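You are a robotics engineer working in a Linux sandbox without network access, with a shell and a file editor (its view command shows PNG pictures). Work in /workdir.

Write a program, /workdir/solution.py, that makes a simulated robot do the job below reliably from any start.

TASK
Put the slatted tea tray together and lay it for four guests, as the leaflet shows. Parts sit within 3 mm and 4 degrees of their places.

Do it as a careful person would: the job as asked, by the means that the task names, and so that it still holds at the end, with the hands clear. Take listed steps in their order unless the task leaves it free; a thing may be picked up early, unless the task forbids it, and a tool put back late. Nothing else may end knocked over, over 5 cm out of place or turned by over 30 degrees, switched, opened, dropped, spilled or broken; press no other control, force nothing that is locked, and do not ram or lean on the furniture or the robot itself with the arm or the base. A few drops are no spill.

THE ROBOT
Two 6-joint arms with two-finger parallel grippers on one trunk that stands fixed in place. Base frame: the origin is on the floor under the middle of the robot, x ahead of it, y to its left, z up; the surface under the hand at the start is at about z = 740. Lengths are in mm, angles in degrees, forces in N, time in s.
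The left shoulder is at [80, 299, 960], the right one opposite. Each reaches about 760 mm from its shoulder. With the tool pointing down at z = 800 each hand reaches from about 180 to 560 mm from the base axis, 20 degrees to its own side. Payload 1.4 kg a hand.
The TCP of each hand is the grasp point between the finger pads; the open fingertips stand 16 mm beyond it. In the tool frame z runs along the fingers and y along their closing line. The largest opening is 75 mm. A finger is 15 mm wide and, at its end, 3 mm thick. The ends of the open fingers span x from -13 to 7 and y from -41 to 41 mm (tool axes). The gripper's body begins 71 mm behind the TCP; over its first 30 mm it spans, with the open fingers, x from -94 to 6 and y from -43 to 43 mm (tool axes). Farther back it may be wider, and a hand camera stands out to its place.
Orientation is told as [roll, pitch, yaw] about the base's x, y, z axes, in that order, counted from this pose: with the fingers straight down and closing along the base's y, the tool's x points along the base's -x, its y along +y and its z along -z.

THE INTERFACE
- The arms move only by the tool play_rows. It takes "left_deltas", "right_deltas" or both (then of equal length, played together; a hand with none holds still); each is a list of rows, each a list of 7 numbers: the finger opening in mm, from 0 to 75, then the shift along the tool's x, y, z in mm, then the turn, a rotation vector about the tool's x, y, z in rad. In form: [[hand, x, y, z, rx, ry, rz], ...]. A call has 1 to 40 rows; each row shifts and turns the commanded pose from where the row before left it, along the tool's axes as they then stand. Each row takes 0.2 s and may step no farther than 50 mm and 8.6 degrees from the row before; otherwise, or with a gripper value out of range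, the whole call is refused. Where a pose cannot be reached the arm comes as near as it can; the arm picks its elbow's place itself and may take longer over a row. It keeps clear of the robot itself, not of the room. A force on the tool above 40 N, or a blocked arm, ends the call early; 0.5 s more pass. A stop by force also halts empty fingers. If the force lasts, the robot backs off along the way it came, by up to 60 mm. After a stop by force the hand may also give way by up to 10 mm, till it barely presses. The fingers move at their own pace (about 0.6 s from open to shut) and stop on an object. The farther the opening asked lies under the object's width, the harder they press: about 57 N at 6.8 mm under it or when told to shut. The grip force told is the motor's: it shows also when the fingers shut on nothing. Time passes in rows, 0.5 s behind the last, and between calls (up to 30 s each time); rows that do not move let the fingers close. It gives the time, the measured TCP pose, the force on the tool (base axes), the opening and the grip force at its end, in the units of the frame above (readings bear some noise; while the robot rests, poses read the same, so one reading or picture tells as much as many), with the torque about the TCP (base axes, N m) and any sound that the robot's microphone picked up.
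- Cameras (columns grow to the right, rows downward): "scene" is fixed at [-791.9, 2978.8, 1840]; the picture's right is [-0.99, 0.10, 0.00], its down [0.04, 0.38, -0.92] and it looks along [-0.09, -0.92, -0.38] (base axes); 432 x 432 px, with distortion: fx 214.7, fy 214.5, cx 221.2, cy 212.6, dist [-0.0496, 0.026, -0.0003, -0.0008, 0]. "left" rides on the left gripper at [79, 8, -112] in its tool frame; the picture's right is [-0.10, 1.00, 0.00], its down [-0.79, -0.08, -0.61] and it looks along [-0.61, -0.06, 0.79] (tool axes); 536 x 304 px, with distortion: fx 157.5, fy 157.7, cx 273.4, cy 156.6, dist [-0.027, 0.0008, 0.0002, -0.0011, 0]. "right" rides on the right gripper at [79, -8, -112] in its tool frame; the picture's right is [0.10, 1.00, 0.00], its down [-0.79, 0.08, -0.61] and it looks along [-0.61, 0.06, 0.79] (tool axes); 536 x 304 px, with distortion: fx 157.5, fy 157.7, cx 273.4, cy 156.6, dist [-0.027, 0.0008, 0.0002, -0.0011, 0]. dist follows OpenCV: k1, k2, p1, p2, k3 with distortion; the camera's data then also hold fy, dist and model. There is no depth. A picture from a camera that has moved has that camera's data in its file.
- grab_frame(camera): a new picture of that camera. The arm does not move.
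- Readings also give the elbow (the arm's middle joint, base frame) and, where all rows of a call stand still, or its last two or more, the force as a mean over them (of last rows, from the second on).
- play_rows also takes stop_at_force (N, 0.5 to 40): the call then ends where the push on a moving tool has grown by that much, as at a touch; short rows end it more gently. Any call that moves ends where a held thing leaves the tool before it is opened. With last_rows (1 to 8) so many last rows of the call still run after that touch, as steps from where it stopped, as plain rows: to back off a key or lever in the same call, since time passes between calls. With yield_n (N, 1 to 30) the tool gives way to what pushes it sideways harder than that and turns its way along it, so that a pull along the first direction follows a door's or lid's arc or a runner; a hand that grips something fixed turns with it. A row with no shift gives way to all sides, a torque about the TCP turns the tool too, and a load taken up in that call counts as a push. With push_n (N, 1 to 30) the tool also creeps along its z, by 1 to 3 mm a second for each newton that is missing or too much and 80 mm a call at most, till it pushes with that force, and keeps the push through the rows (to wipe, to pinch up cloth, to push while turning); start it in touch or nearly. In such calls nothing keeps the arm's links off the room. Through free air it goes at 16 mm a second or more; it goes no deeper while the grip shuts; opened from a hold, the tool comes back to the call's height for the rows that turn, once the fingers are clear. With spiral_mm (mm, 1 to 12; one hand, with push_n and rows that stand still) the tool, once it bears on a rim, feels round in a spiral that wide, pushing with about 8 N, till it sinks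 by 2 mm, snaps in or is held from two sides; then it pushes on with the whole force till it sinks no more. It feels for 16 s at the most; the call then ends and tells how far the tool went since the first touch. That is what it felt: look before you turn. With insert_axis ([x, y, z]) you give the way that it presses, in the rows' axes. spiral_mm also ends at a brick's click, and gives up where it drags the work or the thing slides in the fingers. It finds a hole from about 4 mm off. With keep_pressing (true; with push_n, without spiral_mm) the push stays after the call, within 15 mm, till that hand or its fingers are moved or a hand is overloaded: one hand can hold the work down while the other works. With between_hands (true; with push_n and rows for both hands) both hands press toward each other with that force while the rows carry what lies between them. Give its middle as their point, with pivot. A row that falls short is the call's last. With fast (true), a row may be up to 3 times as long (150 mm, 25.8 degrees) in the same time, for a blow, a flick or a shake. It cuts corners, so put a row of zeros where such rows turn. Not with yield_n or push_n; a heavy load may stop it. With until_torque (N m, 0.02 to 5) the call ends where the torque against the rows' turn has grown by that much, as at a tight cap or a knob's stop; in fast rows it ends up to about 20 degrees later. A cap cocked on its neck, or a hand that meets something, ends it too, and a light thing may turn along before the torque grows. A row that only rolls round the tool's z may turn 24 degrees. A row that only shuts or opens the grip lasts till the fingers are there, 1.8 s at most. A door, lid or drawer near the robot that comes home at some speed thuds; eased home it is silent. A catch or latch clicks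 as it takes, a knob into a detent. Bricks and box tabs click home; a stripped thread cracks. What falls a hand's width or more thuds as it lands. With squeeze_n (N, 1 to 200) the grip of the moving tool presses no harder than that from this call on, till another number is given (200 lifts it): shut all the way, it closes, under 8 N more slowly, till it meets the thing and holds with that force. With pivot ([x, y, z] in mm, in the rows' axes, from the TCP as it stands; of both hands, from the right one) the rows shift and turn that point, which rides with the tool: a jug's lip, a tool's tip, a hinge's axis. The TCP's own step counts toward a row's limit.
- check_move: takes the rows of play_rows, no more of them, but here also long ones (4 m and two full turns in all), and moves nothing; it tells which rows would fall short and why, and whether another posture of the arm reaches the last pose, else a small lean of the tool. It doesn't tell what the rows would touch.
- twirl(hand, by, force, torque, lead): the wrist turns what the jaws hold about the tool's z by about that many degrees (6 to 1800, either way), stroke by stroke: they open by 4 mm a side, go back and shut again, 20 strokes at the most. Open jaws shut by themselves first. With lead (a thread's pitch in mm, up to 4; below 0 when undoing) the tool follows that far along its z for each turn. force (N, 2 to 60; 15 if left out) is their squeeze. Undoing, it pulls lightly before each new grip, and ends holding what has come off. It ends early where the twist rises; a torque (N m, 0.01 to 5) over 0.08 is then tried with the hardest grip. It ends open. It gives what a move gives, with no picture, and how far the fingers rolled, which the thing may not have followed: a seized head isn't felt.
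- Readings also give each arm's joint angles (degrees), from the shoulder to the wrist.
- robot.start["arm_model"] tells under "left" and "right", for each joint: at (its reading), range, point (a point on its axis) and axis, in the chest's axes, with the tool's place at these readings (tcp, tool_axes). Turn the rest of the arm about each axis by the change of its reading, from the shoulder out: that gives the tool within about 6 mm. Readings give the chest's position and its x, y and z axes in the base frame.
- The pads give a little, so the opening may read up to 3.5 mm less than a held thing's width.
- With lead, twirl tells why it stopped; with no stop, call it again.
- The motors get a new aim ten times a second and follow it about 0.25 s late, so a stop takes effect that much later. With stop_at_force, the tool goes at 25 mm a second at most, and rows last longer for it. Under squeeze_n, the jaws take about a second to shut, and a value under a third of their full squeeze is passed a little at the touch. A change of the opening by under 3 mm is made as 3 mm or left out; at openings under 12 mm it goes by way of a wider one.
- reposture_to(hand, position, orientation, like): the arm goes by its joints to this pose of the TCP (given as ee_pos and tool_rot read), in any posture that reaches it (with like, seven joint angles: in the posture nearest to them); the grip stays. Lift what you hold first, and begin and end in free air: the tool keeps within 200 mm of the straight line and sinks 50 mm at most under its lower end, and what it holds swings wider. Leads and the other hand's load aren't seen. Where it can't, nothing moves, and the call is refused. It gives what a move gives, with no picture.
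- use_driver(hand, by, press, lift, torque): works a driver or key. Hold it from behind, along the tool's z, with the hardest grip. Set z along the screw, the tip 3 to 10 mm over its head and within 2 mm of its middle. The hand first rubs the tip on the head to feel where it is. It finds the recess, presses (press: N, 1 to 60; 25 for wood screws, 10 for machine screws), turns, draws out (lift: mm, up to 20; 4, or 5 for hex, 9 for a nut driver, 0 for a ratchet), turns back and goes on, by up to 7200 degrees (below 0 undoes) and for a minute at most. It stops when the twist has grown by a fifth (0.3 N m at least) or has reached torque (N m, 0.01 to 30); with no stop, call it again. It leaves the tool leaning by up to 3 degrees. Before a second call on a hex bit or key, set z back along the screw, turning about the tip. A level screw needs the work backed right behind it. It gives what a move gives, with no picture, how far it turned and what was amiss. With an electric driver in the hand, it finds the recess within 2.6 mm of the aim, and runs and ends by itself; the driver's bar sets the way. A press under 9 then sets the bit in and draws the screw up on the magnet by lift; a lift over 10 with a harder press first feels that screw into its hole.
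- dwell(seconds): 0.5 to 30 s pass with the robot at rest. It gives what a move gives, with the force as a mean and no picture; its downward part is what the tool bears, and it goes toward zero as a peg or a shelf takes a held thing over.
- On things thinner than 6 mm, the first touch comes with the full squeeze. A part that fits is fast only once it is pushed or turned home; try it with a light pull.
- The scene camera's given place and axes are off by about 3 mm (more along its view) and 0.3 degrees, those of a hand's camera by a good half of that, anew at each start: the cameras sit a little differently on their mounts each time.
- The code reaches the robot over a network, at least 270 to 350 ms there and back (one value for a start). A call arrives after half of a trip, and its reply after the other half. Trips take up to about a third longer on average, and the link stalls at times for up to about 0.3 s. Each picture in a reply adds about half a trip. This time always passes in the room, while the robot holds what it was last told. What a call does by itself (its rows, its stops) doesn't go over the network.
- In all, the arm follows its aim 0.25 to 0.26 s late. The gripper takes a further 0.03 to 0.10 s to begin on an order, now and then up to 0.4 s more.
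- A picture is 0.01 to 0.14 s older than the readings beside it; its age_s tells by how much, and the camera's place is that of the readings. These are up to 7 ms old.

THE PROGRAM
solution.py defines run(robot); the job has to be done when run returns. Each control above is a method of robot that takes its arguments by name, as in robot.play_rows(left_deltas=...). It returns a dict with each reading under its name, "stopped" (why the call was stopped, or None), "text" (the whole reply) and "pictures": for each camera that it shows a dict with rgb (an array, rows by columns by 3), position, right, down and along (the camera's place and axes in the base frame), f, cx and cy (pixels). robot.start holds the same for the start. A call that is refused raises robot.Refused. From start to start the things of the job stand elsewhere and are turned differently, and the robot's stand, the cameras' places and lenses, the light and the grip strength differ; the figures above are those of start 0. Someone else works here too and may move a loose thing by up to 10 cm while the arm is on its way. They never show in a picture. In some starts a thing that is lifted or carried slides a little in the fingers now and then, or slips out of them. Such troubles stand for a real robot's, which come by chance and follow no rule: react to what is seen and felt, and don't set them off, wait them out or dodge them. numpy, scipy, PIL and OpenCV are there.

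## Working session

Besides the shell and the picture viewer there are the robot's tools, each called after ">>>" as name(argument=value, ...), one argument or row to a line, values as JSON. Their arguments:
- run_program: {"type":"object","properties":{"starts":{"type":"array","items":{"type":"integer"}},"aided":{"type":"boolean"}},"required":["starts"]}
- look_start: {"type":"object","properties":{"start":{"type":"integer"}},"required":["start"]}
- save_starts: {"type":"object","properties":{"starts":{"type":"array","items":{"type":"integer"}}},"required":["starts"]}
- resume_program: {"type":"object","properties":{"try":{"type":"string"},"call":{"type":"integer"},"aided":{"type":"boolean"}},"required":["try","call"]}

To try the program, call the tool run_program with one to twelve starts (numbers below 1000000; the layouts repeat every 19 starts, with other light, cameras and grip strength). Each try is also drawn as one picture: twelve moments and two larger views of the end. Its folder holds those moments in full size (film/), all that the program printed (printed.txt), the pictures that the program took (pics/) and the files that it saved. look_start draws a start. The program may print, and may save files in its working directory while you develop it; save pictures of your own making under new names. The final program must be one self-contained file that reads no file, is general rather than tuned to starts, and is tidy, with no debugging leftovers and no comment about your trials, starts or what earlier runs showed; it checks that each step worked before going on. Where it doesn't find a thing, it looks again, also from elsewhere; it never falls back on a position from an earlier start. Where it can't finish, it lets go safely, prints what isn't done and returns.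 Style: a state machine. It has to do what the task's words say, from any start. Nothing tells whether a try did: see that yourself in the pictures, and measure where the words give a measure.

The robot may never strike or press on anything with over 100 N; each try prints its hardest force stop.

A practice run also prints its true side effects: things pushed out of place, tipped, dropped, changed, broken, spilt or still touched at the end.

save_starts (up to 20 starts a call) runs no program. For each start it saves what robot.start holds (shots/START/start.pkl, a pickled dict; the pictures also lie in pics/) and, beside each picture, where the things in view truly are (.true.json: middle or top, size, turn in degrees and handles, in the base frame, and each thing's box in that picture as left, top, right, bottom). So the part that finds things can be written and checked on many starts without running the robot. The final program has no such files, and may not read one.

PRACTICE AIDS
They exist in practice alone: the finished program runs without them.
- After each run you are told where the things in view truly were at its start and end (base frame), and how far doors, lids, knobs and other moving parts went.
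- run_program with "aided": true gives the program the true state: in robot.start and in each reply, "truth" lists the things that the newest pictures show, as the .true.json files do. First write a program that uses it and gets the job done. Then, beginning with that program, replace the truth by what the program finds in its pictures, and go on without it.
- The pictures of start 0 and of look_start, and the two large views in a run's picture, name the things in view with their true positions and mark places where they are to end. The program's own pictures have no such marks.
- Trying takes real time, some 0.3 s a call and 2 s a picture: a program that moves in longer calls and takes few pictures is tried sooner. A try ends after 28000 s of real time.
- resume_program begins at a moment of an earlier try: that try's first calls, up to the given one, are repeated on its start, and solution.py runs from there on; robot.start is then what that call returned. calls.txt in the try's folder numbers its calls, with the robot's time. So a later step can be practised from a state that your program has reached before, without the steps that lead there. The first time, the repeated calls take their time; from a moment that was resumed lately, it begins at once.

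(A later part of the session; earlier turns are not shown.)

```bash
cd /workdir && cat src/e_world.py src/f_planner.py
```

```text
# ------------------------------------------------------------------------------------------------------------- world

SEATED = np.array([0, 0, 0.2, 0.15, 0.15, 0])
LOOSE = np.array([6, 6, 2.5, 4, 4, 6.0])
SCALE_DOUBT = 0.008
LEAFLET_HEIGHT, LEAFLET_SLOPE = 270.0, 2.0
MAP_CORNER, MAP_SIZE, CELL = np.array([0.0, -1100.0]), np.array([1100, 2200]), 10


def cells_under(points, size):
    return tuple(np.moveaxis(((points[..., :2] - MAP_CORNER) / size).astype(int).clip(0, MAP_SIZE // size - 1), -1, 0))


def carry_over(T):
    """Turns a small motion of a frame into that of a frame which sits at T in it."""
    back = T[:3, :3].T
    return np.block([[back, -np.radians(back @ np.cross(np.eye(3), T[:3, 3]))], [np.zeros((3, 3)), back]])


class Part:
    """A part lies on the table (no parent), sits on another part, or is in a hand."""

    def __init__(self, shape, slot):
        self.shape, self.slot = shape, slot
        self.parent, self.local = None, None
        self.hits = self.misses = 0
        self.in_view = self.covered = False

    @property
    def pose(self):
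        return self.local if self.parent is None else self.parent.pose @ self.local

    @property
    def resting(self):
        """The pose, upright unless the part clearly leans."""
        return upright(self.pose) if lean(self.pose) < 6 else self.pose

    @property
    def stands_on_table(self):
        return self.parent is None and abs(self.local[2, 3] - TABLE) < 2 and lean(self.local) < 2

    @property
    def lost(self):
        return self.local is None or self.misses > 0


class World:
    """A Kalman filter over the arms' errors and the parts' poses, and a map of where the table is bare."""

    def __init__(self, hands):
        n = len(ARM_ERRORS)
        self.hands = hands
        for i, hand in enumerate(hands):
            hand.slot, hand.parent = slice(n * i, n * i + n), None
        shapes = [shape for shape in SHAPES for _ in range(shape.count)]
        self.parts = [Part(shape, slice(2 * n + 6 * i, 2 * n + 6 * i + 6)) for i, shape in enumerate(shapes)]
        self.covariance = np.diag(np.r_[ARM_ERRORS, ARM_ERRORS, np.zeros(6 * len(shapes))] ** 2)
        self.frame = self.parts[0]
        cells = (np.moveaxis(np.indices(MAP_SIZE // CELL), 0, -1) + 0.5) * CELL + MAP_CORNER
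        self.cells = np.dstack([cells, np.full(cells.shape[:2], TABLE)])
        self.bare, self.white = np.zeros((2, *cells.shape[:2]), int)
        self.occupied = np.zeros(cells.shape[:2], bool)

    def of(self, shape):
        return [part for part in self.parts if part.shape is shape]

    def known(self):
        return [part for part in self.parts if part.local is not None]

    # ---- the filter

    def motion(self, thing):
        """How a part or a hand moves, in its own axes, per unit of the filter's state."""
        J = np.zeros((6, len(self.covariance)))
        if isinstance(thing, Hand):
            J[:, thing.slot] = thing.sensitivity()
        elif thing is not None:
            J = carry_over(thing.local) @ self.motion(thing.parent)
            J[:, thing.slot] += np.eye(6)
        return J

    def relative_motion(self, parts, hand):
        back, own = inverse(hand.pose), self.motion(hand)
        return np.vstack([self.motion(part) - carry_over(back @ part.pose) @ own for part in parts])

    def blur(self, part, spread):
        """Add doubt to a part's pose: in its own axes or, while it is held, in those of the tool."""
        A = carry_over(part.local if isinstance(part.parent, Hand) else np.eye(4)) * spread
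        self.covariance[part.slot, part.slot] += A @ A.T

    def forget(self, part, axes, spread):
        rows = np.arange(part.slot.start, part.slot.stop)[axes]
        self.covariance[rows, :] = self.covariance[:, rows] = 0
        self.covariance[rows, rows] = np.square(spread)

    def attach(self, part, parent):
        """Let a part move with another parent from now on."""
        local = part.pose if parent is None else inverse(parent.pose) @ part.pose
        change = np.eye(len(self.covariance))
        change[part.slot] = self.motion(part) - carry_over(local) @ self.motion(parent)
        self.covariance = change @ self.covariance @ change.T
        part.parent, part.local = parent, local

    def seat(self, part, height):
        """Take it that a part stands upright at this height over its parent."""
        part.local = flat(*part.local[:2, 3], height, heading(part.local))
        self.forget(part, [2, 3, 4], SEATED[2:5])

    def drop(self, part):
        """Take it that a part has fallen, and lies somewhere under where it was."""
        part.parent, part.local, part.misses = None, flat(*part.pose[:2, 3], TABLE, heading(part.pose)), 1
        self.forget(part, np.arange(6), SEATED + (15, 15, 0, 0, 0, 10))

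    def age(self, hand):
        """An arm's wandering error fades and renews itself as the arm moves."""
        if hand.travelled:
            kept, rows = np.exp(-0.03 - hand.travelled / 40), np.arange(hand.slot.start, hand.slot.stop)[WANDER]
            self.covariance[rows, :] *= kept
            self.covariance[:, rows] *= kept
            self.covariance[rows, rows] += (1 - kept ** 2) * ARM_ERRORS[WANDER] ** 2
            hand.errors[WANDER] *= kept
            hand.travelled = 0.0

    def absorb(self, hand, pairs):
        """Update the filter by sightings of parts."""
        parts, n = [part for part, _ in pairs], 6 * len(pairs)
        information, pull = np.zeros((n, n)), np.zeros(n)
        for i, (part, s) in enumerate(pairs):
            ray, own = np.r_[s.eye, 0, 0, 0], slice(6 * i, 6 * i + 6)
            bias = np.diag(np.r_[[length(s.eye) / 900] * 3, [min(1.0, 20 / max(part.shape.half))] * 3] ** 2)
            damping = np.linalg.inv(np.eye(6) + s.information @ (bias + np.outer(ray, ray) * SCALE_DOUBT ** 2))
            information[own, own], pull[own] = damping @ s.information, damping @ s.pull
        x = np.zeros(len(self.covariance))
        for _ in range(3):
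            A, back = self.relative_motion(parts, hand), inverse(hand.camera)
            miss = np.concatenate([difference(s.seen, back @ part.pose) for part, s in pairs])
            gain = self.covariance @ A.T @ np.linalg.inv(np.eye(n) + information @ A @ self.covariance @ A.T)
            step = gain @ (pull + information @ (A @ x - miss)) - x
            x += step
            for other in self.hands:
                other.errors += step[other.slot]
            for part in self.known():
                part.local = part.local @ nudge(step[part.slot])
        self.covariance -= gain @ information @ A @ self.covariance
        self.covariance = (self.covariance + self.covariance.T) / 2

    # ---- looking

    def look(self, hand, shot=None):
        """Take a picture, follow the known parts in it, and search it for the lost ones."""
        picture = hand.picture(shot)
        self.age(hand)
        for part in self.known():
            part.in_view = False
            self.blur(part, (0.3, 0.1, 0.3, 0.25, 0.5, 0.25) if part.parent is hand else (0.04, 0.04, 0, 0, 0, 0.03))
        self.track(hand, picture)
        for shapes in ((SLAT, PAN, FRAME), (TEAPOT, PITCHER, SIEVE, CUP, LID)):
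            self.search(hand, picture, shapes)
        self.map_table(hand, picture)
        return picture

    def scene(self, hand, but=()):
        back = inverse(hand.camera)
        return [(part.shape, back @ part.pose) for part in self.known() if part not in but and not part.lost]

    def fit(self, hand, picture, parts, extra=0.0):
        A, back = self.relative_motion(parts, hand), inverse(hand.camera)
        covariance = A @ self.covariance @ A.T + np.diag(np.resize(SEATED * 2 + 0.25 + extra, len(A)) ** 2)
        return align(picture, [(part.shape, back @ part.pose) for part in parts], covariance, self.scene(hand, parts))

    def track(self, hand, picture):
        back = inverse(hand.camera)
        middles = {part: (back @ part.pose)[:3, 3] for part in self.known() if not part.covered}
        parts = [part for part, at in middles.items() if length(at) < 330 + 5 * max(part.shape.half) and length(at) < 750
                 and at[2] > 0.3 * length(at) - max(part.shape.half)]
        if not parts:
            return
        pairs = list(zip(parts, self.fit(hand, picture, parts)))
        good = [(part, s) for part, s in pairs if s.good and (not part.lost or s.share > 0.3)]
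        if good:
            self.absorb(hand, good)
        for part, s in pairs:
            if (part, s) not in good and s.amount > 10 and s.share > 0.25:
                spread = LOOSE * (1, 1, 0, 0, 0, 1) if part.stands_on_table else LOOSE
                wide, = self.fit(hand, picture, [part], spread)
                if wide.good and wide.support > 0.5 and wide.agreement > 0.75 and (wide.share > 0.45 or part.parent is hand):
                    self.blur(part, spread)
                    self.absorb(hand, [(part, wide)])
                    good.append((part, wide))
                elif s.agreement > 0.7 and not part.lost:
                    self.absorb(hand, [(part, s)])
                    good.append((part, s))
                elif s.share > 0.4 and s.amount > 14 and part.parent is not hand and s.eye[2] > 0.3 * length(s.eye):
                    part.misses += 1
        for part, s in good:
            part.hits, part.misses, part.in_view, part.sighting = part.hits + 1, 0, True, s

    def pick_likeliest(self, hand, picture, part, options):
        """Give a held part the pose, among some in the tool's axes, that the picture bears out best."""
        spread = np.diag(LOOSE / 2) ** 2
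        tries = [align(picture, [(part.shape, inverse(hand.mount) @ option)], spread, self.scene(hand, [part]))[0] for option in options]
        part.local = options[np.argmax([s.agreement + 0.3 * s.support for s in tries])]

    def expected(self, hand, picture):
        """For each colour, the pixels that the parts which are not lost account for."""
        masks = {colour: np.zeros_like(picture.blind) for colour in picture.colours}
        for shape, seen in self.scene(hand):
            if shape is FRAME:
                solid = np.vstack([rectangle(*FRAME.half, z, DARK, 0, 20)[:, POINT] for z in (0, FRAME.height)])
            else:
                solid = np.vstack([shape.skin[::7], shape.skin[::7] * (1, 1, 0)])
            for colour, mask in masks.items():
                if colour in (COLOUR[shape.contrast], "wood") or shape is SLAT:
                    picture.paint(mask, apply(seen, solid), int(shape is not SLAT or colour in ("yellow", "wood")))
        return {colour: cv2.dilate(mask, np.ones((7, 7), np.uint8)) > 0 for colour, mask in masks.items()}

    def guesses(self, hand, picture, shape, patches):
        """Poses at which a shape might make the patches of its colour; an oblong's y axis points away from the robot."""
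        camera = hand.camera
        _, labels, stats, _ = cv2.connectedComponentsWithStats(patches)
        for label in np.flatnonzero(stats[1:, cv2.CC_STAT_AREA] > 25) + 1:
            patch = (labels == label).astype(np.uint8)
            rays = picture.rays(cv2.findContours(patch, cv2.RETR_EXTERNAL, cv2.CHAIN_APPROX_NONE)[0][0][:, 0]) @ camera[:3, :3].T
            if rays[:, 2].max() > -0.2:
                continue
            for level in self.levels(shape, camera[:3, 3], rays.mean(0)):
                ground = camera[:3, 3] + rays * (level + shape.waist - camera[2, 3]) / rays[:, 2:]
                (x, y), sides, angle = cv2.minAreaRect(ground[:, :2].astype(np.float32))
                short, long = np.array(sorted(sides)) / 2 / sorted(shape.half)
                if not (0.45 < long < 2.6 and 0.5 < short < 2.0) or length(np.array([x, y]) - camera[:2, 3]) > 620:
                    continue
                if shape.period == 180:
                    yaws = [(angle + 90 * ((sides[0] > sides[1]) != (shape.half[0] > shape.half[1]))) % 180 - 180]
                else:
                    yaws = np.arange(0, 360, 30) if shape.period else [0.0]
                    depth = cv2.distanceTransform(np.pad(patch, 1), cv2.DIST_L2, 5)[1:-1, 1:-1]
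                    ray = camera[:3, :3] @ picture.rays(np.argwhere(depth > 0.8 * depth.max()).mean(0)[None, ::-1])[0]
                    x, y, _ = camera[:3, 3] + ray * (level + shape.waist - camera[2, 3]) / ray[2]
                yield [flat(x, y, level, yaw) for yaw in yaws]
        for base in self.known() if shape in (SIEVE, LID) else ():
            if base.in_view and isinstance(base.shape, shape.covers):
                yield [raised(base.pose, base.shape.height - shape.plug)]

    def levels(self, shape, eye, ray):
        """The heights at which a part seen along this ray may stand."""
        if shape is not FRAME and self.frame.local is not None:
            spot = apply(inverse(self.frame.pose), (eye + ray * (TABLE + FRAME.height + shape.waist - eye[2]) / ray[2])[None])[0]
            if (np.abs(spot[:2]) < np.array(FRAME.half) + 10).all():
                return TABLE, TABLE + FRAME.floor + 1, TABLE + FRAME.ledge_top, TABLE + FRAME.height
        return TABLE,

    def search(self, hand, picture, shapes):
        shapes = [shape for shape in shapes if any(part.lost and part.parent is not hand for part in self.of(shape))]
        if not shapes:
            return
        expected, back, others, found = self.expected(hand, picture), inverse(hand.camera), self.scene(hand), []
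        own = self.motion(hand)
        for shape in shapes:
            colour = COLOUR[shape.contrast]
            patches = (picture.colours[colour] & ~expected[colour] & (picture.blind == 0)).astype(np.uint8)
            patches = cv2.morphologyEx(cv2.morphologyEx(patches, cv2.MORPH_CLOSE, np.ones((2, 2))), cv2.MORPH_OPEN, np.ones((3, 3)))
            for guesses in self.guesses(hand, picture, shape, patches):
                A = carry_over(inverse(hand.pose) @ guesses[0]) @ own
                doubt = np.sqrt(np.diag(A @ self.covariance @ A.T)).clip(0, 15)
                spread = np.diag(np.r_[9, 9, doubt[2] + 0.5, doubt[3:5] + 0.3, 4 if shape.period == 180 else 12] ** 2)
                tries = [align(picture, [(shape, back @ guess)], spread, others)[0] for guess in guesses]
                s = max(tries, key=lambda s: s.agreement * s.amount ** 0.1)
                if s.good and s.share > 0.55 and s.agreement > 0.72 and s.inside > 0.55 and s.outside < 0.35:
                    found.append((s, guesses[0][2, 3]))
        pairs = []
        for s, level in sorted(found, key=lambda f: -f[0].agreement):
            at = hand.camera @ s.fitted
            gaps = {part: length(part.pose[:2, 3] - at[:2, 3]) for part in self.known()}
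            free = [part for part in self.of(s.shape) if part.lost and part.parent is not hand]
            rivals = [part for part, gap in gaps.items() if gap < 22 and not part.lost and abs(part.pose[2, 3] - level) < 30]
            if not free or any(part.shape is s.shape or part.shape.period != 180 for part in rivals):
< truncated lines 278-328 >
TRUNK = ((160, 400, 885), (120, 380, 1030))
GRIPPER_BODY = np.array([(x, y, -71.0) for x in (-94, 6) for y in (-43, 43)])


class Grips:
    """A family of ways to hold a shape, as tool poses in its axes; those of one kind differ only by its symmetry.

    The pads touch the shape at the height `contact`, `depth` above the fingertips. Lifted by `entry` they are clear of it.
    With a skew (twist, roll, shift) the hand comes in at another pose, and the part gives way as the fingers close.
    """

    def __init__(self, shape, width, opening, contact, depth, squeeze, headings, offsets=(0,), skews=((0, 0, 0),),
                 tilts=TILTS, cost=0.0):
        self.width, self.opening, self.release, self.squeeze = width, opening, width + (2 if shape is SLAT else 9), squeeze
        self.entry, self.least_cost = shape.height - contact + depth + 7, cost
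        yaw, tilt, offset, skew = (grid.ravel() for grid in np.meshgrid(headings, tilts, offsets, range(len(skews))))
        twist, roll, shift = np.array(skews, float)[skew].T
        dip = np.maximum(0, depth * np.cos(np.radians(tilt)) + 5.5 * np.abs(np.sin(np.radians(tilt))) - depth)
        spot = flat(0, 0, contact + dip, yaw) @ flat(offset, 0, 0)
        tool = pose(R=turn(1, -tilt) @ DOWN) @ flat(0, 0, depth - FINGERTIP)
        held, approach = spot @ tool, spot @ flat(0, shift, 0, twist) @ pose(R=turn(0, roll)) @ tool
        closed, wide = (np.vstack([Gripper(sign).cloud(gap) for sign in (-1, 1)]) for gap in (width + 9, opening))
        tips = apply(approach, wide[wide[:, 2] > 10])[..., 2].min(1)
        approach = raised(approach, np.where(roll != 0, 0.3 - tips, 0))

        def clear(T, cloud, lifts):
            points = np.vstack([apply(raised(T, lift), cloud) for lift in lifts])
            return shape.distance(points[points[:, 2] < shape.height + 3]).min(initial=9) > 2

        fits = np.array([clear(a, closed, (0, 12, 24)) and clear(b, wide, (0, 12, 24)) for a, b in zip(held, approach)])
        self.held, self.approach = held[fits], approach[fits]
        self.cost = (cost + 0.35 * np.abs(tilt) + 0.008 * tilt ** 2 + 0.2 * np.abs(offset) + 0.2 * np.maximum(offset, 0)
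                     + 0.5 * np.abs(twist) + 0.3 * np.abs(shift))[fits]
        kinds = np.c_[yaw % (shape.period or 1), tilt, offset][fits]
        _, self.samples, self.kind = np.unique(kinds, axis=0, return_index=True, return_inverse=True)

    def best_of_kind(self, costs):
        best = np.full(len(self.samples), np.inf)
        np.minimum.at(best, self.kind, costs)
        return best[self.kind]


def either_way(*angles):
    return sorted({(base + sign * angle) % 360 for base in (0, 180) for sign in (-1, 1) for angle in angles})


# The first family of each shape is the one to set it in its place with; the others only fetch it from an awkward spot.
GRIPS = {
    PAN: [Grips(PAN, 6, 30, 17, 8, 45, (0, 180), (-16, 0))],
    SLAT: [Grips(SLAT, 30, 46, 10, 6, 40, (90, 270), (-60, -30, 0, 25, 50)),
           Grips(SLAT, 30, 46, 10, 6, 40, (90, 270), (-45, 0, 45), [(0, r, s * r) for r in (-10, 10) for s in (0, -0.45)],
                 (-20, 0, 20), 25),
           Grips(SLAT, 30, 62, 10, 6, 40, (90, 270), (-62, -30, 0), [(t, 0, 0) for t in (-30, -15, 15, 30)], TILTS[3:11], 20)],
    TEAPOT: [Grips(TEAPOT, 57, 75, 20, 10, 25, either_way(0, 15, 30, 40, 48, 55, 62)),
             Grips(TEAPOT, 42, 58, 52, 7, 30, ALL_ROUND, tilts=TILTS[3:], cost=15),
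             Grips(TEAPOT, 7.5, 36, 36, 12, 45, (0, 180), (-46,), [(t, 0, 0) for t in (-20, -10, 0, 10, 20)], TILTS[3:], 20)],
    PITCHER: [Grips(PITCHER, 56, 75, 22, 10, 25, either_way(0, 15, 30, 45, 60)),
              Grips(PITCHER, 50, 70, 54, 8, 30, either_way(0, 15, 30, 45, 60), tilts=TILTS[7:], cost=10)],
    SIEVE: [Grips(SIEVE, 58, 75, 24.5, 8, 15, ALL_ROUND)],
    LID: [Grips(LID, 12, 34, 23.5, 6, 18, ALL_ROUND)],
    CUP: [Grips(CUP, 47.5, 75, 30.5, 11, 16, ALL_ROUND),
          Grips(CUP, 47.5, 75, 30.5, 7, 16, ALL_ROUND, tilts=TILTS[8:], cost=10)]}


def sole(shape):
    """A sparse grid over the shape's footprint."""
    return np.unique(((shape.skin / 8).round() * 8).clip(shape.skin.min(0), shape.skin.max(0)) * (1, 1, 0), axis=0)


def symmetries(shape):
    return flat(0, 0, 0, np.arange(0, 360, shape.period or 10))


def grown(heights, margin):
    return cv2.dilate(heights, cv2.getStructuringElement(cv2.MORPH_ELLIPSE, (2 * margin // GRID + 1,) * 2))


def trunk_margin(hand, q):
    """How far the gripper stays out of the zone in which the robot guards its trunk."""
    x, y, z = np.moveaxis(apply(hand.forward(q), GRIPPER_BODY), -1, 0)
    return np.maximum.reduce([x - 177, np.abs(y) - 420, z - 897]).min(-1)


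class Plan(NamedTuple):
    """How to take a part and, unless it can go straight to its place, the spot on the table to leave it at."""
    cost: float = np.inf
    hand: Hand = None
    grips: Grips = None
    grip: int = 0
    spot: np.ndarray = None


def cheapest(*plans):
    return min(plans, key=lambda plan: plan.cost)


class Planner:
    """Chooses grips and routes over a height map of the table, from which the part in question is left out."""

    def __init__(self, world, part=None):
        self.world, self.part = world, part
        parts, trunk = np.full((2, *MAP_SIZE // GRID), TABLE, np.float32)
        for other in world.known():
            if other is not part and (part is None or other.parent is not part) and not isinstance(other.parent, Hand):
                skin = apply(other.pose, other.shape.skin)
                np.maximum.at(parts, cells_under(skin, GRID), skin[:, 2])
        for x, y, z in TRUNK:
            rows, columns = cells_under(np.array([(x, -y), (x, y)]), GRID)
            trunk[:rows[0], columns[0]:columns[1]] = z
        leaflet = cv2.resize(world.leaflet(), parts.shape[::-1], interpolation=cv2.INTER_NEAREST) + TABLE
        self.tops = {margin: np.maximum(leaflet, grown(np.maximum(parts, trunk), margin)) for margin in (0, 4, 10, 20)}
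        self.tops["passing"] = np.maximum.reduce([grown(parts, 20) + 18, grown(trunk, 8), leaflet])
        self.tops["tall"] = cv2.dilate(np.maximum(trunk, leaflet), np.ones((31, 31))) + 10

    def depths(self, points, *margins):
        """How deep the points reach under the things on the table, when these are grown by each margin."""
        cells = cells_under(points, GRID)
        return [(self.tops[margin][cells] - points[..., 2]).max(-1) for margin in margins]

    def reach_costs(self, hand, tools):
        """How near each pose takes the arm to the ends of its joints, or to where the robot guards its trunk."""
        q, margin = hand.joints_for(tools)
        margin = np.minimum(margin, hand.joints_for(raised(tools, GRIPS[self.part.shape][0].entry + 15))[1] + 1)
        margin = np.minimum(margin, trunk_margin(hand, q))
        return np.where(margin > 3, 0.6 * np.maximum(0, 25 - margin) + 4 * np.maximum(0, 13 - margin), np.inf)

    def costs(self, hand, tools, opening):
        """What speaks against each tool pose: the arm's limits, and things close to the gripper."""
        costs = self.reach_costs(hand, tools)
        near = np.flatnonzero(costs < np.inf)
        cloud = hand.gripper.cloud(opening)
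        tips, body = (apply(tools[near], cloud[which]) for which in (cloud[:, 2] > -12, cloud[:, 2] <= -12))
        if self.part.shape is SLAT and opening < GRIPS[SLAT][0].opening:
            tips[..., 2] += 10
        (touch, close, loose), (hit, beside) = self.depths(tips, 0, 4, 10), self.depths(body, 10, 20)
        costs[near] += np.where((touch > 0) | (hit > -4), np.inf,
                                25 * (close > 0) + 6 * (loose > 0) + 2 * np.maximum(0, hit + 12) + 5 * (beside > -10))
        return costs

    def pick_opening(self, grips):
        in_pocket = self.part.shape is SLAT and TABLE + FRAME.ledge_top - 8 < self.part.pose[2, 3] < TABLE + FRAME.height - 3
        return grips.release + 1 if in_pocket else grips.opening

    def pick_costs(self, hand, grips, at, opening):
        costs = self.costs(hand, at @ grips.approach, opening) + grips.cost
        if grips.least_cost:
            swung = apply(at @ grips.approach @ inverse(grips.held), sole(self.part.shape)) * (1, 1, 0) + at[2, 3] * UP
            costs += 40 * (self.depths(swung, 4)[0] > 3)
        return costs

    def place_costs(self, hand, grips, at):
        """For each grip, the cost of the best way to set the part down at a pose with it."""
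        return grips.best_of_kind(self.costs(hand, at @ grips.held, grips.release))

    def plan(self, target, banned=()):
        families, hands, best = GRIPS[self.part.shape], self.world.hands, Plan()
        main = families[0]
        places = {hand: self.place_costs(hand, main, target) + main.cost + 60 * (lean(main.held) < 149) for hand in hands}
        onward = min((costs + main.cost).min() for costs in places.values())
        for grips in families:
            if grips.least_cost + STAGING_COST * (grips is not main) > best.cost:
                continue
            picks = {hand: self.pick_costs(hand, grips, self.part.resting, self.pick_opening(grips)) for hand in hands}
            for hand, family, grip in banned:
                picks[hand][grip if family is grips else []] += 60
            for hand in hands if grips is main else ():
                costs = picks[hand] + places[hand]
                best = cheapest(best, Plan(costs.min(), hand, grips, costs.argmin()))
            for hand in hands:
                if picks[hand].min() + STAGING_COST + onward < best.cost:
                    best = cheapest(best, self.staging(hand, grips, picks[hand], places))
        return best

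    def free_spots(self):
        """Poses at which the part would stand on bare table, well clear of the others."""
        shape, world = self.part.shape, self.world
        x, y, z = world.cells[::3, ::3][world.work_area()[::3, ::3]].T
        spots = flat(x[:, None], y[:, None], z[:, None], np.arange(0, shape.period or 1, 30)).reshape(-1, 4, 4)
        footprint = apply(spots, sole(shape)[::1 + len(sole(shape)) // 100])
        return spots[(self.depths(footprint, 20)[0] < 1) & world.work_area()[cells_under(footprint, CELL)].all(-1)]

    def staging(self, hand, grips, picks, places):
        """The best plan that leaves the part on the table, from where some hand can take it on to the target."""
        main, spots, best = GRIPS[self.part.shape][0], self.free_spots(), Plan()
        if not len(spots):
            return best
        rough, onward = np.full((2, len(spots)), np.inf)
        for k in np.argsort(picks)[:6]:
            tools = spots[:, None] @ grips.held[grips.kind == grips.kind[k]][::1 if self.part.shape.period else 3]
            rough = np.minimum(rough, picks[k] + self.reach_costs(hand, tools).min(1))
        for other, costs in places.items():
            costs = costs + main.cost
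            for k in np.argsort(costs + 0.01 * np.cos(np.arange(len(costs))))[:6]:
                onward = np.minimum(onward, costs[k] + self.reach_costs(other, spots @ main.held[k]))
        haul = 0.03 * length(spots[:, :2, 3] - self.part.pose[:2, 3])
        rough += onward + haul + STAGING_COST
        for tried, i in enumerate(np.argsort(rough)[:200]):
            if rough[i] >= best.cost or tried > 30 and best.cost < np.inf:
                break
            there = picks + self.place_costs(hand, grips, spots[i])
            rest = min((self.pick_costs(other, main, spots[i], main.opening) + costs).min() for other, costs in places.items())
            best = cheapest(best, Plan(there.min() + rest + haul[i] + STAGING_COST, hand, grips, there.argmin(), spots[i]))
        return best

    def turn_for(self, hand, target, opening):
        """The turn of the held part, among those that look alike, with which it is best set down; None if there is none."""
        turns = symmetries(self.part.shape)
        tools = target @ turns @ inverse(self.part.local)
        costs = self.costs(hand, tools, opening) + 0.02 * np.abs(hand.joints_for(tools)[0][:, 5])
        return turns[costs.argmin()] if costs.min() < np.inf else None

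    def viewpoint(self, hand, point, height, spin=0.0):
        """The tool pose from which the camera best sees a point from about this height; None if there is none."""
        towards = np.degrees(np.arctan2(*(point - hand.shoulder)[1::-1]))
        tilt, swerve, rise = (grid.ravel() for grid in np.meshgrid(np.arange(-20, 51, 10), (-30, 0, 30), (0, 40, 80)))
        R = turn(2, towards + spin + swerve) @ turn(1, -tilt) @ DOWN
        ray = R @ unit(np.array([-0.3, 0, 1]))
        tools = pose(point + ray * ((height + rise) / ray[:, 2])[:, None] - R @ hand.mount[:3, 3], R)
        clear = self.depths(apply(tools, hand.gripper.cloud(WIDE_OPEN)), 20)[0] < -20
        costs = np.where(clear & (hand.joints_for(tools)[1] > 15), np.abs(tilt) + np.abs(swerve) + 0.5 * rise, np.inf)
        return tools[costs.argmin()] if costs.min() < np.inf else None

    def route(self, hand, target):
        """Joint readings that lead to a tool pose: up, across as low as is safe, and down."""
        def joints(T):
            return hand.joints_for(T)[0].clip(LOWEST + 2, HIGHEST - 2)

        points = hand.gripper.cloud(hand.opening or hand.width)
        if self.part is not None and self.part.parent is hand:
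            points = np.vstack([points, apply(self.part.local, sole(self.part.shape))])
        end, distance, best = joints(target), length(target[:3, 3] - hand.pose[:3, 3]), (np.inf, None)
        share = np.linspace(0, 1, 3 + int(np.abs(end - hand.q).max() / 1.5 + distance / 20))
        direct = hand.pose_at(hand.q + share[:, None] * (end - hand.q))
        inward = unit((hand.shoulder - direct[:, :3, 3]) * (1, 1, 0)) * np.sin(np.pi * share)[:, None] ** 0.7
        for bow, bearing in ((0, 0), (50, 0), (50, 180), (60, 90), (60, 270), (110, 0), (110, 180), (130, 90), (130, 270)):
            if 0.5 * bow >= best[0]:
                break
            base, lift = pose(bow * inward @ turn(2, bearing)) @ direct, np.zeros(len(share))
            for _ in range(5):
                way = joints(raised(base, lift))
                lacking, near = self.depths(apply(hand.pose_at(way), points), "passing", "tall")
                lacking = np.maximum(lacking, 20.0 * (trunk_margin(hand, way) < 1))
                if lacking.max() < 3:
                    break
                lift = np.maximum(lift, lift + lacking)
                lift = np.minimum(np.maximum.accumulate(lift), np.maximum.accumulate(lift[::-1])[::-1])
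            cost = lift.max() + 0.5 * bow + 150 * (near > 0).mean()
            if lacking.max() < 10 and cost < best[0]:
                up, down = (joints(raised(base[i], lift[i] * np.linspace(0, 1, 5))) for i in (0, -1))
                best = cost, np.vstack([up[1:], way, down[::-1]])
        if best[1] is None:
            raise Trouble("there is no clear way")
        return best[1]
```

```bash
cd /workdir && sed -n 272,320p src/e_world.py; sed -n 1,10p src/f_planner.py; cat src/d_arm.py; cat src/z_dev.py
```

```text
        for s, level in sorted(found, key=lambda f: -f[0].agreement):
            at = hand.camera @ s.fitted
            gaps = {part: length(part.pose[:2, 3] - at[:2, 3]) for part in self.known()}
            free = [part for part in self.of(s.shape) if part.lost and part.parent is not hand]
            rivals = [part for part, gap in gaps.items() if gap < 22 and not part.lost and abs(part.pose[2, 3] - level) < 30]
            if not free or any(part.shape is s.shape or part.shape.period != 180 for part in rivals):
                continue
            part = min(free, key=lambda p: gaps.get(p, 150))
            part.parent, part.local = None, flat(*at[:2, 3], level, heading(at))
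            self.forget(part, np.arange(6), SEATED + (60, 60, 0, 0, 0, 15) if level == TABLE else LOOSE * (10, 10, 2, 1, 1, 2))
            part.hits, part.misses, part.in_view, part.sighting = 1, 0, True, s
            pairs.append((part, s))
        if pairs:
            self.absorb(hand, pairs)

    def map_table(self, hand, picture):
        """Count, for each cell of the table, how often it showed bare wood or something white and unknown."""
        for part in self.known():
            if part.in_view and part.hits > 1 and part.parent is None:
                self.occupied[cells_under(apply(part.pose, part.shape.skin[::9]), CELL)] = True
        if sum(part.in_view for part in self.known()) < 3:
            return
        Q = apply(inverse(hand.camera), self.cells.reshape(-1, 3))
        pixels = picture.project(Q)
        clear = picture.shows(Q) & (length(Q) < min(800, 3.3 * (hand.camera[2, 3] - TABLE)))
        clear &= ~picture.lookup(self.expected(hand, picture)["wood"], pixels)
        wood = cv2.erode(cv2.medianBlur(picture.colours["wood"].astype(np.uint8), 5), np.ones((3, 3))) > 0
        self.bare += (clear & picture.lookup(wood, pixels)).reshape(self.bare.shape)
        self.white += (clear & picture.lookup(picture.colours["grey"] & (picture.light > 1.2), pixels)).reshape(self.bare.shape)

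    def leaflet(self):
        """How high the leaflet may stand over each cell: it is white, stands behind the frame and leans back."""
        spots = apply(inverse(self.frame.pose), self.cells) if self.frame.local is not None else 0 * self.cells
        white = cv2.morphologyEx(((spots[..., 1] > 200) & (self.white > self.bare)).astype(np.uint8), cv2.MORPH_OPEN, np.ones((3, 3)))
        white = cv2.morphologyEx(white, cv2.MORPH_CLOSE, np.ones((7, 7)))
        near = (white > 0) & (np.abs(spots[..., 0]) < 350)
        if not near.any():
            return white * np.float32(LEAFLET_HEIGHT)
        depths = [spots @ turn(2, angle)[:, 1] for angle in range(-30, 31, 2)]
        depth = max((depth - depth[near].min() for depth in depths), key=lambda depth: np.exp(-depth[near] / 20).sum())
        rise = np.where(depth > -15, LEAFLET_SLOPE * (depth + 18), np.inf)
        return (cv2.dilate(white, np.ones((3, 3))) * np.minimum(rise, LEAFLET_HEIGHT)).astype(np.float32)

    def work_area(self):
        """The cells of bare table among the places where parts have been seen."""
        hull = np.zeros(self.bare.shape, np.uint8)
        cv2.fillConvexPoly(hull, cv2.convexHull(np.argwhere(self.occupied)[:, ::-1].astype(np.int32)), 1)
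        bare = cv2.morphologyEx(((self.bare > self.white) | self.occupied).astype(np.uint8), cv2.MORPH_CLOSE, np.ones((3, 3)))
        return (cv2.dilate(hull, np.ones((11, 11))) & bare) > 0

# ----------------------------------------------------------------------------------------------------------- planner

GRID = 2
FINGERTIP = 16.0
TILTS = (-30, -20, -10, 0, 10, 20, 30, 38, 45, 50, 54, 58, 61)
ALL_ROUND = np.arange(0, 360, 15)
STAGING_COST = 30.0
TRUNK = ((160, 400, 885), (120, 380, 1030))
GRIPPER_BODY = np.array([(x, y, -71.0) for x in (-94, 6) for y in (-43, 43)])

# -------------------------------------------------------------------------------------------------------------- arms

UPPER_ARM, FOREARM, WRIST, ELBOW_BEND = 264.0, 252.24, 74.2, 13.72
TOOL, DOWN = np.array([44.0, 0.0, 166.1]), np.diag([-1.0, 1.0, -1.0])
LOWEST, HIGHEST = np.array([-148, -88, 2, -88, 2, -118.0]), np.array([173, 118, 175, 88, 178, 118.0])
WIDE_OPEN = 75.0
FRICTION = np.array([0.25, 0.75, 0.4, 0.35, 0.35, 0.4])

# Spread of an arm's errors: joint offsets, sag, slack in the gears, the tool's offset, and what wanders with the posture.
ARM_ERRORS = np.r_[[1.2] * 6, [0.4] * 3, [0.15] * 6, [5] * 3, [3] * 3, [1.5] * 3, [0.4] * 3]
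OFFSET, WANDER = slice(15, 21), slice(21, 27)


class Trouble(Exception):
    """A step did not go as planned."""


def from_reading(position, angles):
    return pose(position, Rotation.from_euler("xyz", angles, degrees=True).as_matrix() @ DOWN)


class Hand:
    """One arm. Its pose is where the tool truly is, as far as the pictures have told."""

    def __init__(self, robot, side):
        self.robot, self.side, self.sign = robot, side, 1 if side == "left" else -1
        self.shoulder = np.array([60.0, 300.0 * self.sign, 960.0])
        self.gripper, self.wood = Gripper(self.sign), WOOD
        self.errors, self.slack, self.travelled = np.zeros(len(ARM_ERRORS)), np.zeros(6), 0.0
        self.bias, self.friction, self.held_up = np.zeros(6), FRICTION.copy(), False
        self.read(robot.start)
        self.aim, self.command, self.opening = self.forward(self.q), self.q, WIDE_OPEN
        shot = robot.start["pictures"][side]
        axes = Rotation.from_matrix(np.c_[shot["right"], shot["down"], shot["along"]]).as_matrix()
        self.mount = inverse(self.forward(self.q)) @ pose(shot["position"], axes)
        self.mount_doubt = np.diag([2.0, 2.0, 2.0, 0.1, 0.1, 0.1]) ** 2

    # ---- kinematics

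    def forward(self, q):
        q, s = np.moveaxis(np.asarray(q, float), -1, 0), self.sign
        a, b = np.radians(q[1]), np.radians(q[1] + q[2] - ELBOW_BEND)
        swing = turn(2, -s * q[0])
        pitch = swing @ turn(1, q[1] + q[2] + q[3] - 180)
        R = pitch @ turn(0, s * (q[4] - 90)) @ turn(2, s * q[5]) @ DOWN
        out, up = 20 + UPPER_ARM * np.sin(a) + FOREARM * np.sin(b), UPPER_ARM * np.cos(a) + FOREARM * np.cos(b)
        wrist = self.shoulder + swing[..., 0] * out[..., None] + UP * up[..., None] - WRIST * pitch[..., 2]
        return pose(wrist + R @ TOOL, R)

    def backward(self, T):
        """Joint angles for a pose, or for the nearest one if it is too far, and their margin to the arm's limits."""
        s, R = self.sign, T[..., :3, :3]
        W = T[..., :3, 3] - R @ TOOL - self.shoulder
        swing = np.degrees(np.arctan2(W[..., 1], W[..., 0]))
        M = turn(2, -swing) @ R @ DOWN
        pitch, roll = np.arctan2(M[..., 0, 2], M[..., 2, 2]), -np.arcsin(np.clip(M[..., 1, 2], -1, 1))
        out, up = length(W[..., :2]) + WRIST * np.sin(pitch) - 20, W[..., 2] + WRIST * np.cos(pitch)
        span = np.hypot(out, up)
        bend = np.arccos(np.clip((span ** 2 - UPPER_ARM ** 2 - FOREARM ** 2) / (2 * UPPER_ARM * FOREARM), -1, 0.985))
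        lift = np.arctan2(out, up) - np.arctan2(FOREARM * np.sin(bend), UPPER_ARM + FOREARM * np.cos(bend))
        lift, bend, pitch, roll, spin = np.degrees([lift, bend, pitch, roll, np.arctan2(M[..., 1, 0], M[..., 1, 1])])
        q = np.stack([-s * swing, lift, bend + ELBOW_BEND, pitch + 180 - lift - bend - ELBOW_BEND, 90 + s * roll, s * spin], -1)
        limits = np.minimum(q - LOWEST, HIGHEST - q).min(-1)
        return q, np.minimum(np.minimum(UPPER_ARM + FOREARM - span, limits), (length(W[..., :2]) - 90) / 3)

    def joint_errors(self, q):
        """How the true joint angles differ from the read ones, per unit of each error."""
        hand = -0.4 * np.sin(np.radians(q[..., 1] + q[..., 2] + q[..., 3] - 180))
        elbow = hand + np.sin(np.radians(q[..., 1] + q[..., 2] - ELBOW_BEND))
        load = np.stack([elbow + 1.5 * np.sin(np.radians(q[..., 1])) - 1.5, elbow - 1, hand], -1)
        table = np.zeros(q.shape + (15,))
        table[..., :6], table[..., 9:] = np.eye(6), np.diag(self.slack)
        table[..., [1, 2, 3], [6, 7, 8]] = load
        return table

    def offset(self):
        return nudge(self.errors[OFFSET] + self.errors[WANDER])

    def pose_at(self, q):
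        return self.forward(q + self.joint_errors(q) @ self.errors[:15]) @ self.offset()

    def joints_for(self, T):
        """The readings at which the tool truly has this pose, and the margin to the arm's limits."""
        true, margin = self.backward(T @ inverse(self.offset()))
        q = true - self.joint_errors(true) @ self.errors[:15]
        q = true - self.joint_errors(q) @ self.errors[:15]
        return q, np.minimum(margin, self.backward(self.forward(q))[1])

    @property
    def pose(self):
        return self.pose_at(self.q)

    @property
    def camera(self):
        return self.pose @ self.mount

    def sensitivity(self):
        """How the tool moves, in its own axes, per unit of each error."""
        here = self.pose
        joints = np.array([difference(here, T) for T in self.pose_at(self.q + 0.01 * np.eye(6))]).T * 100
        return np.hstack([joints @ self.joint_errors(self.q), np.eye(6), np.eye(6)])

    # ---- motion

    def read(self, reply):
        self.q = self.backward(from_reading(reply[self.side + "_ee_pos"], reply[self.side + "_tool_rot"]))[0]
        self.width, self.force = reply[self.side + "_grip_width"], np.array(reply[self.side + "_force"])

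    def passed(self, waypoints):
        """Follow the slack in the gears along the joint angles that the arm went through."""
        for step in np.diff(waypoints, axis=0):
            self.slack = np.clip(self.slack + step / 0.15, -1, 1)
            self.travelled += length(step)

    def anchor(self, q):
        """Make the commanded pose known again by sending the arm, joint by joint, to these readings."""
        T, before = self.forward(q), self.q
        position, angles = T[:3, 3].round(1), Rotation.from_matrix(T[:3, :3] @ DOWN).as_euler("xyz", degrees=True).round(1)
        try:
            self.read(self.robot.reposture_to(hand=self.side, position=position.tolist(), orientation=angles.tolist(),
                                              like=np.insert(q, 2, 0).tolist()))
            self.aim, self.command = from_reading(position, angles), q
        except self.robot.Refused:
            self.aim, self.command = self.forward(self.q), self.q
        self.passed([before, self.q])

    def rows(self, commands):
        """Rows that lead through joint commands, rounded as the robot rounds them."""
        for T in self.forward(commands):
            step = difference(self.aim, T)
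            for left in range(int(max(length(step[:3]) / 45, length(step[3:]) / 8)) + 1, 0, -1):
                step = difference(self.aim, T) / left
                shift, twist = step[:3].round(1), np.radians(step[3:]).round(3)
                self.aim = self.aim @ nudge(np.r_[shift, np.degrees(twist)])
                yield [float(self.opening), *shift.tolist(), *twist.tolist()]

    def play(self, commands, **options):
        """Play joint commands; a stop loses the commanded pose."""
        rows = list(self.rows(commands))
        self.command = commands[-1]
        for first in range(0, len(rows), 40):
            try:
                reply = self.robot.play_rows(**{self.side + "_deltas": rows[first:first + 40]}, **options)
                self.read(reply)
                stopped = reply["stopped"] or "out of reach" in reply["text"] and "a pose was out of reach"
            except self.robot.Refused as refusal:
                stopped = refusal
            if stopped:
                self.anchor(self.q)
                raise Trouble(f"the {self.side} arm was stopped: {stopped}")

    def follow(self, waypoints, speed=150.0, learn=True):
        """Go through joint readings, leading each joint by what it lags behind in its direction of travel. A nearly
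        straight elbow has to move slowly, or the forearm swings past its aim."""
        way = np.vstack([self.q, waypoints])
        poses = self.forward(way)
        steps = np.array([difference(a, b) for a, b in zip(poses, poses[1:])])
        elbow = np.abs(np.diff(90 / (np.maximum(way[:, 2] - ELBOW_BEND, 5) + 3)))
        spans = np.maximum.reduce([length(steps[:, :3]) / speed, length(steps[:, 3:]) / min(speed / 4, 30), elbow])
        time = np.r_[0, np.cumsum(spans + 1e-6)]
        ticks = np.linspace(0, time[-1], int(time[-1] / 0.2) + 2)
        way = np.stack([np.interp(ticks, time, joint) for joint in way.T], -1)
        commands, direction, mark, lag = [], np.zeros(6), way[0], self.q - self.command
        for q in way[1:]:
            moving = np.abs(q - mark) > 0.05
            direction, mark = np.where(moving, np.sign(q - mark), direction), np.where(moving, q, mark)
            lag = np.where(direction == 0, lag, self.bias - direction * self.friction)
            commands.append(q - lag)
        self.play(commands + commands[-1:])
        self.passed([*way[:-1], self.q])
        self.held_up = self.forward(self.q)[2, 3] - poses[-1, 2, 3] > 8
        if learn and not self.held_up:
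            surprise = (self.q - way[-1]) * (direction != 0) / max(1, np.abs(self.q - way[-1]).max())
            self.bias += np.where(np.abs(way - way[0]).max(0) > 5, 0.5, 0.4) * surprise
            self.friction = (self.friction - 0.2 * surprise * direction).clip(0.4 * FRICTION, 1.8 * FRICTION)

    def shift(self, T, speed=50.0, learn=True):
        """Move the tool straight to a pose near by."""
        here = self.pose
        step = difference(here, T)
        self.follow([self.joints_for(here @ nudge(step * share))[0] for share in (0.25, 0.5, 0.75, 1)], speed, learn)

    def rise(self, height, speed=70.0):
        self.shift(raised(self.pose, height), speed)

    def fingers(self, opening, **options):
        self.opening = opening
        self.play([self.command] * 3, **options)

    def picture(self, shot=None):
        """Take a picture; while the fingers are wide open, their outline tells where the camera sits."""
        picture = Picture(shot or self.robot.grab_frame(camera=self.side)["pictures"][self.side], self.wood)
        self.wood = picture.wood
        if self.width > WIDE_OPEN - 0.7 and self.mount_doubt[0, 0] > 0.015:
            guess = inverse(self.mount)
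            sighting, = align(picture, [(self.gripper, guess)], self.mount_doubt + np.diag([1, 1, 1, 0, 0, 0]))
            if sighting.agreement > 0.6:
                doubt = np.linalg.inv(sighting.information) + np.diag([0.2, 0.2, 0.2, 0.1, 0.1, 0.1]) ** 2
                gain = self.mount_doubt @ np.linalg.inv(self.mount_doubt + doubt)
                self.mount = inverse(guess @ nudge(gain @ difference(guess, sighting.fitted)))
                self.mount_doubt -= gain @ self.mount_doubt
        picture.mask(self.gripper, self.width, self.mount)
        return picture



# ---- dev hooks
import pickle, time as _time, traceback, builtins
_trace=[]
def print(*a):
    if not _trace: _trace.append(open('trace.txt','w'))
    builtins.print(*a,file=_trace[0],flush=True)
    if str(a[0]).startswith(('SUMMARY','Traceback')): builtins.print(*a)
np.set_printoptions(linewidth=220, suppress=True, precision=1)
_NAME={'clay teapot':TEAPOT,'clay teapot lid':LID,'tasting cup':CUP,'tea pitcher':PITCHER,'tea sieve':SIEVE,'slat':SLAT,'drip pan':PAN,'tea tray frame':FRAME}
class _Rec:
    def __init__(s,robot): s.r=robot;s.Refused=robot.Refused;s.start=robot.start;s.log=[];s.n=0;s.truth=robot.start.get('truth');s.t=0
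    def __getattr__(s,name):
        def call(**k):
            try: o=getattr(s.r,name)(**k)
            except s.Refused as e: s.log.append((name,k,str(e)));print('   REFUSED',name,e);raise
            s.n+=1;s.t=o.get('time',s.t)
            if name=='grab_frame': s.truth=o.get('truth')
            s.log.append((name,k,{a:({c:{x:y for x,y in p.items() if x!='rgb'} for c,p in b.items()} if a=='pictures' else b) for a,b in o.items()}))
            extra=[l for l in o['text'].split('\n') if not l.startswith(('time','left_','right_','chest')) and 'joints allow' not in l and 'stops so far' not in l] if name!='grab_frame' else []
            if extra: print('   TEXT',s.n,extra)
            return o
        return call
def _truth_of(rec,part,ref=None):
    ts=[t for t in rec.truth or [] if _NAME.get(t['name']) is part.shape]
    if not ts or part.local is None: return None
    t=min(ts,key=lambda t:length(np.array(t['centre'][:2])-part.pose[:2,3]))
    return t if length(np.array(t['centre'][:2])-part.pose[:2,3])<35 else None
def _rel(rec,job):
    p,st=job.part,job.stop
    if p is None or st is None or p.local is None: return ''
    off=inverse(st.pose)@p.pose;s=''
    if length(off[:2,3])<30:
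        s=f" est {off[:3,3]} yaw {wrap(heading(off),p.shape.period or 1e-9):.1f} lean {lean(off):.1f}"
        t,b=_truth_of(rec,p),st.base and _truth_of(rec,st.base)
        if t and b:
            by=b['yaw']+(180 if st.base.shape is FRAME and abs(wrap(b['yaw']-heading(st.base.pose)))>90 else 0)
            o=inverse(flat(*b['centre'][:2],b['centre'][2]-st.base.shape.height/2,by)@st.place)@flat(*t['centre'][:2],t['centre'][2]-p.shape.height/2,t['yaw'])
            s+=f" TRUE {o[:3,3]} yaw {wrap(heading(o),p.shape.period or 1e-9):.1f} tilt {t.get('tilt')}"
    if job.hand and job.grip is not None and p.parent is not job.hand:
        if job._state in('reach','grasp'): s+=f" grasp {difference(job.hand.pose,job.grasp_pose())}"
    if p.parent is job.hand: s+=f" inhand {difference(job.grips.held[job.grip],inverse(p.local))}"
    if job._state in('reach','grasp','recover','search','check') and (t:=_truth_of(rec,p)): s+=f" T{t['centre']} {t['yaw']} {t['tilt']}"
    return s
def run(robot):
    rec=_Rec(robot);job=Job(rec);job._state='';looks=[];look=job.world.look
    def logged(hand,shot=None):
        t0=_time.time();pic=look(hand,shot);W=job.world;p=job.part
        looks.append(dict(n=0 if shot else rec.n,side=hand.side,state=job._state,cam=hand.camera,mount=hand.mount,width=hand.width,truth=rec.truth,parts=[(q.shape.name,q.pose,q.in_view,q.lost) for q in W.known()]))
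        sg=getattr(p,'sighting',None)
        print(f"   {looks[-1]['n']:4d} {hand.side[0]} see {sum(q.in_view for q in W.parts):2d}{'F' if W.frame.in_view else ' '}",'' if p is None else f"{'P%.2f'%sg.agreement if p.in_view else '--'}",[q.shape.name for q in W.known() if q.lost] or '',_rel(rec,job))
        return pic
    job.world.look=logged
    for name in 'survey choose search reach grasp carry put_aside set_down let_go check inspect finish recover give_up feel_in'.split():
        def wrapped(f=getattr(job,name),name=name):
            job._state=name;info=''
            if name=='reach':
                G=job.grips.held[job.grip];info=f"{job.goal.name} {job.hand.side} fam {GRIPS[job.part.shape].index(job.grips)} at {job.part.pose[:3,3]} tilt {180-lean(G):.0f} to {job.stop.name} {job.stop.pose[:2,3]}"
            if name in('carry','check'): info=f'width {job.hand.width}'
            if name not in('choose','let_go'): print(f'{rec.t:6.0f}s {name} {info}')
            return f()
        wrapped.__name__=name;setattr(job,name,wrapped)
    if 'DEV' in globals(): DEV(job,rec)
    try: job.run()
    except Exception: print(traceback.format_exc())
    finally:
        pickle.dump(dict(log=rec.log,looks=looks,start={k:v for k,v in robot.start.items() if k!='pictures'},bare=job.world.bare,white=job.world.white),open('log.pkl','wb'))
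        print('SUMMARY',f'troubles {job.troubles}',[(g.name,g.tries) for g in job.goals if g.tries!=1],'undone',[g.name for g in job.goals if not g.done])
```

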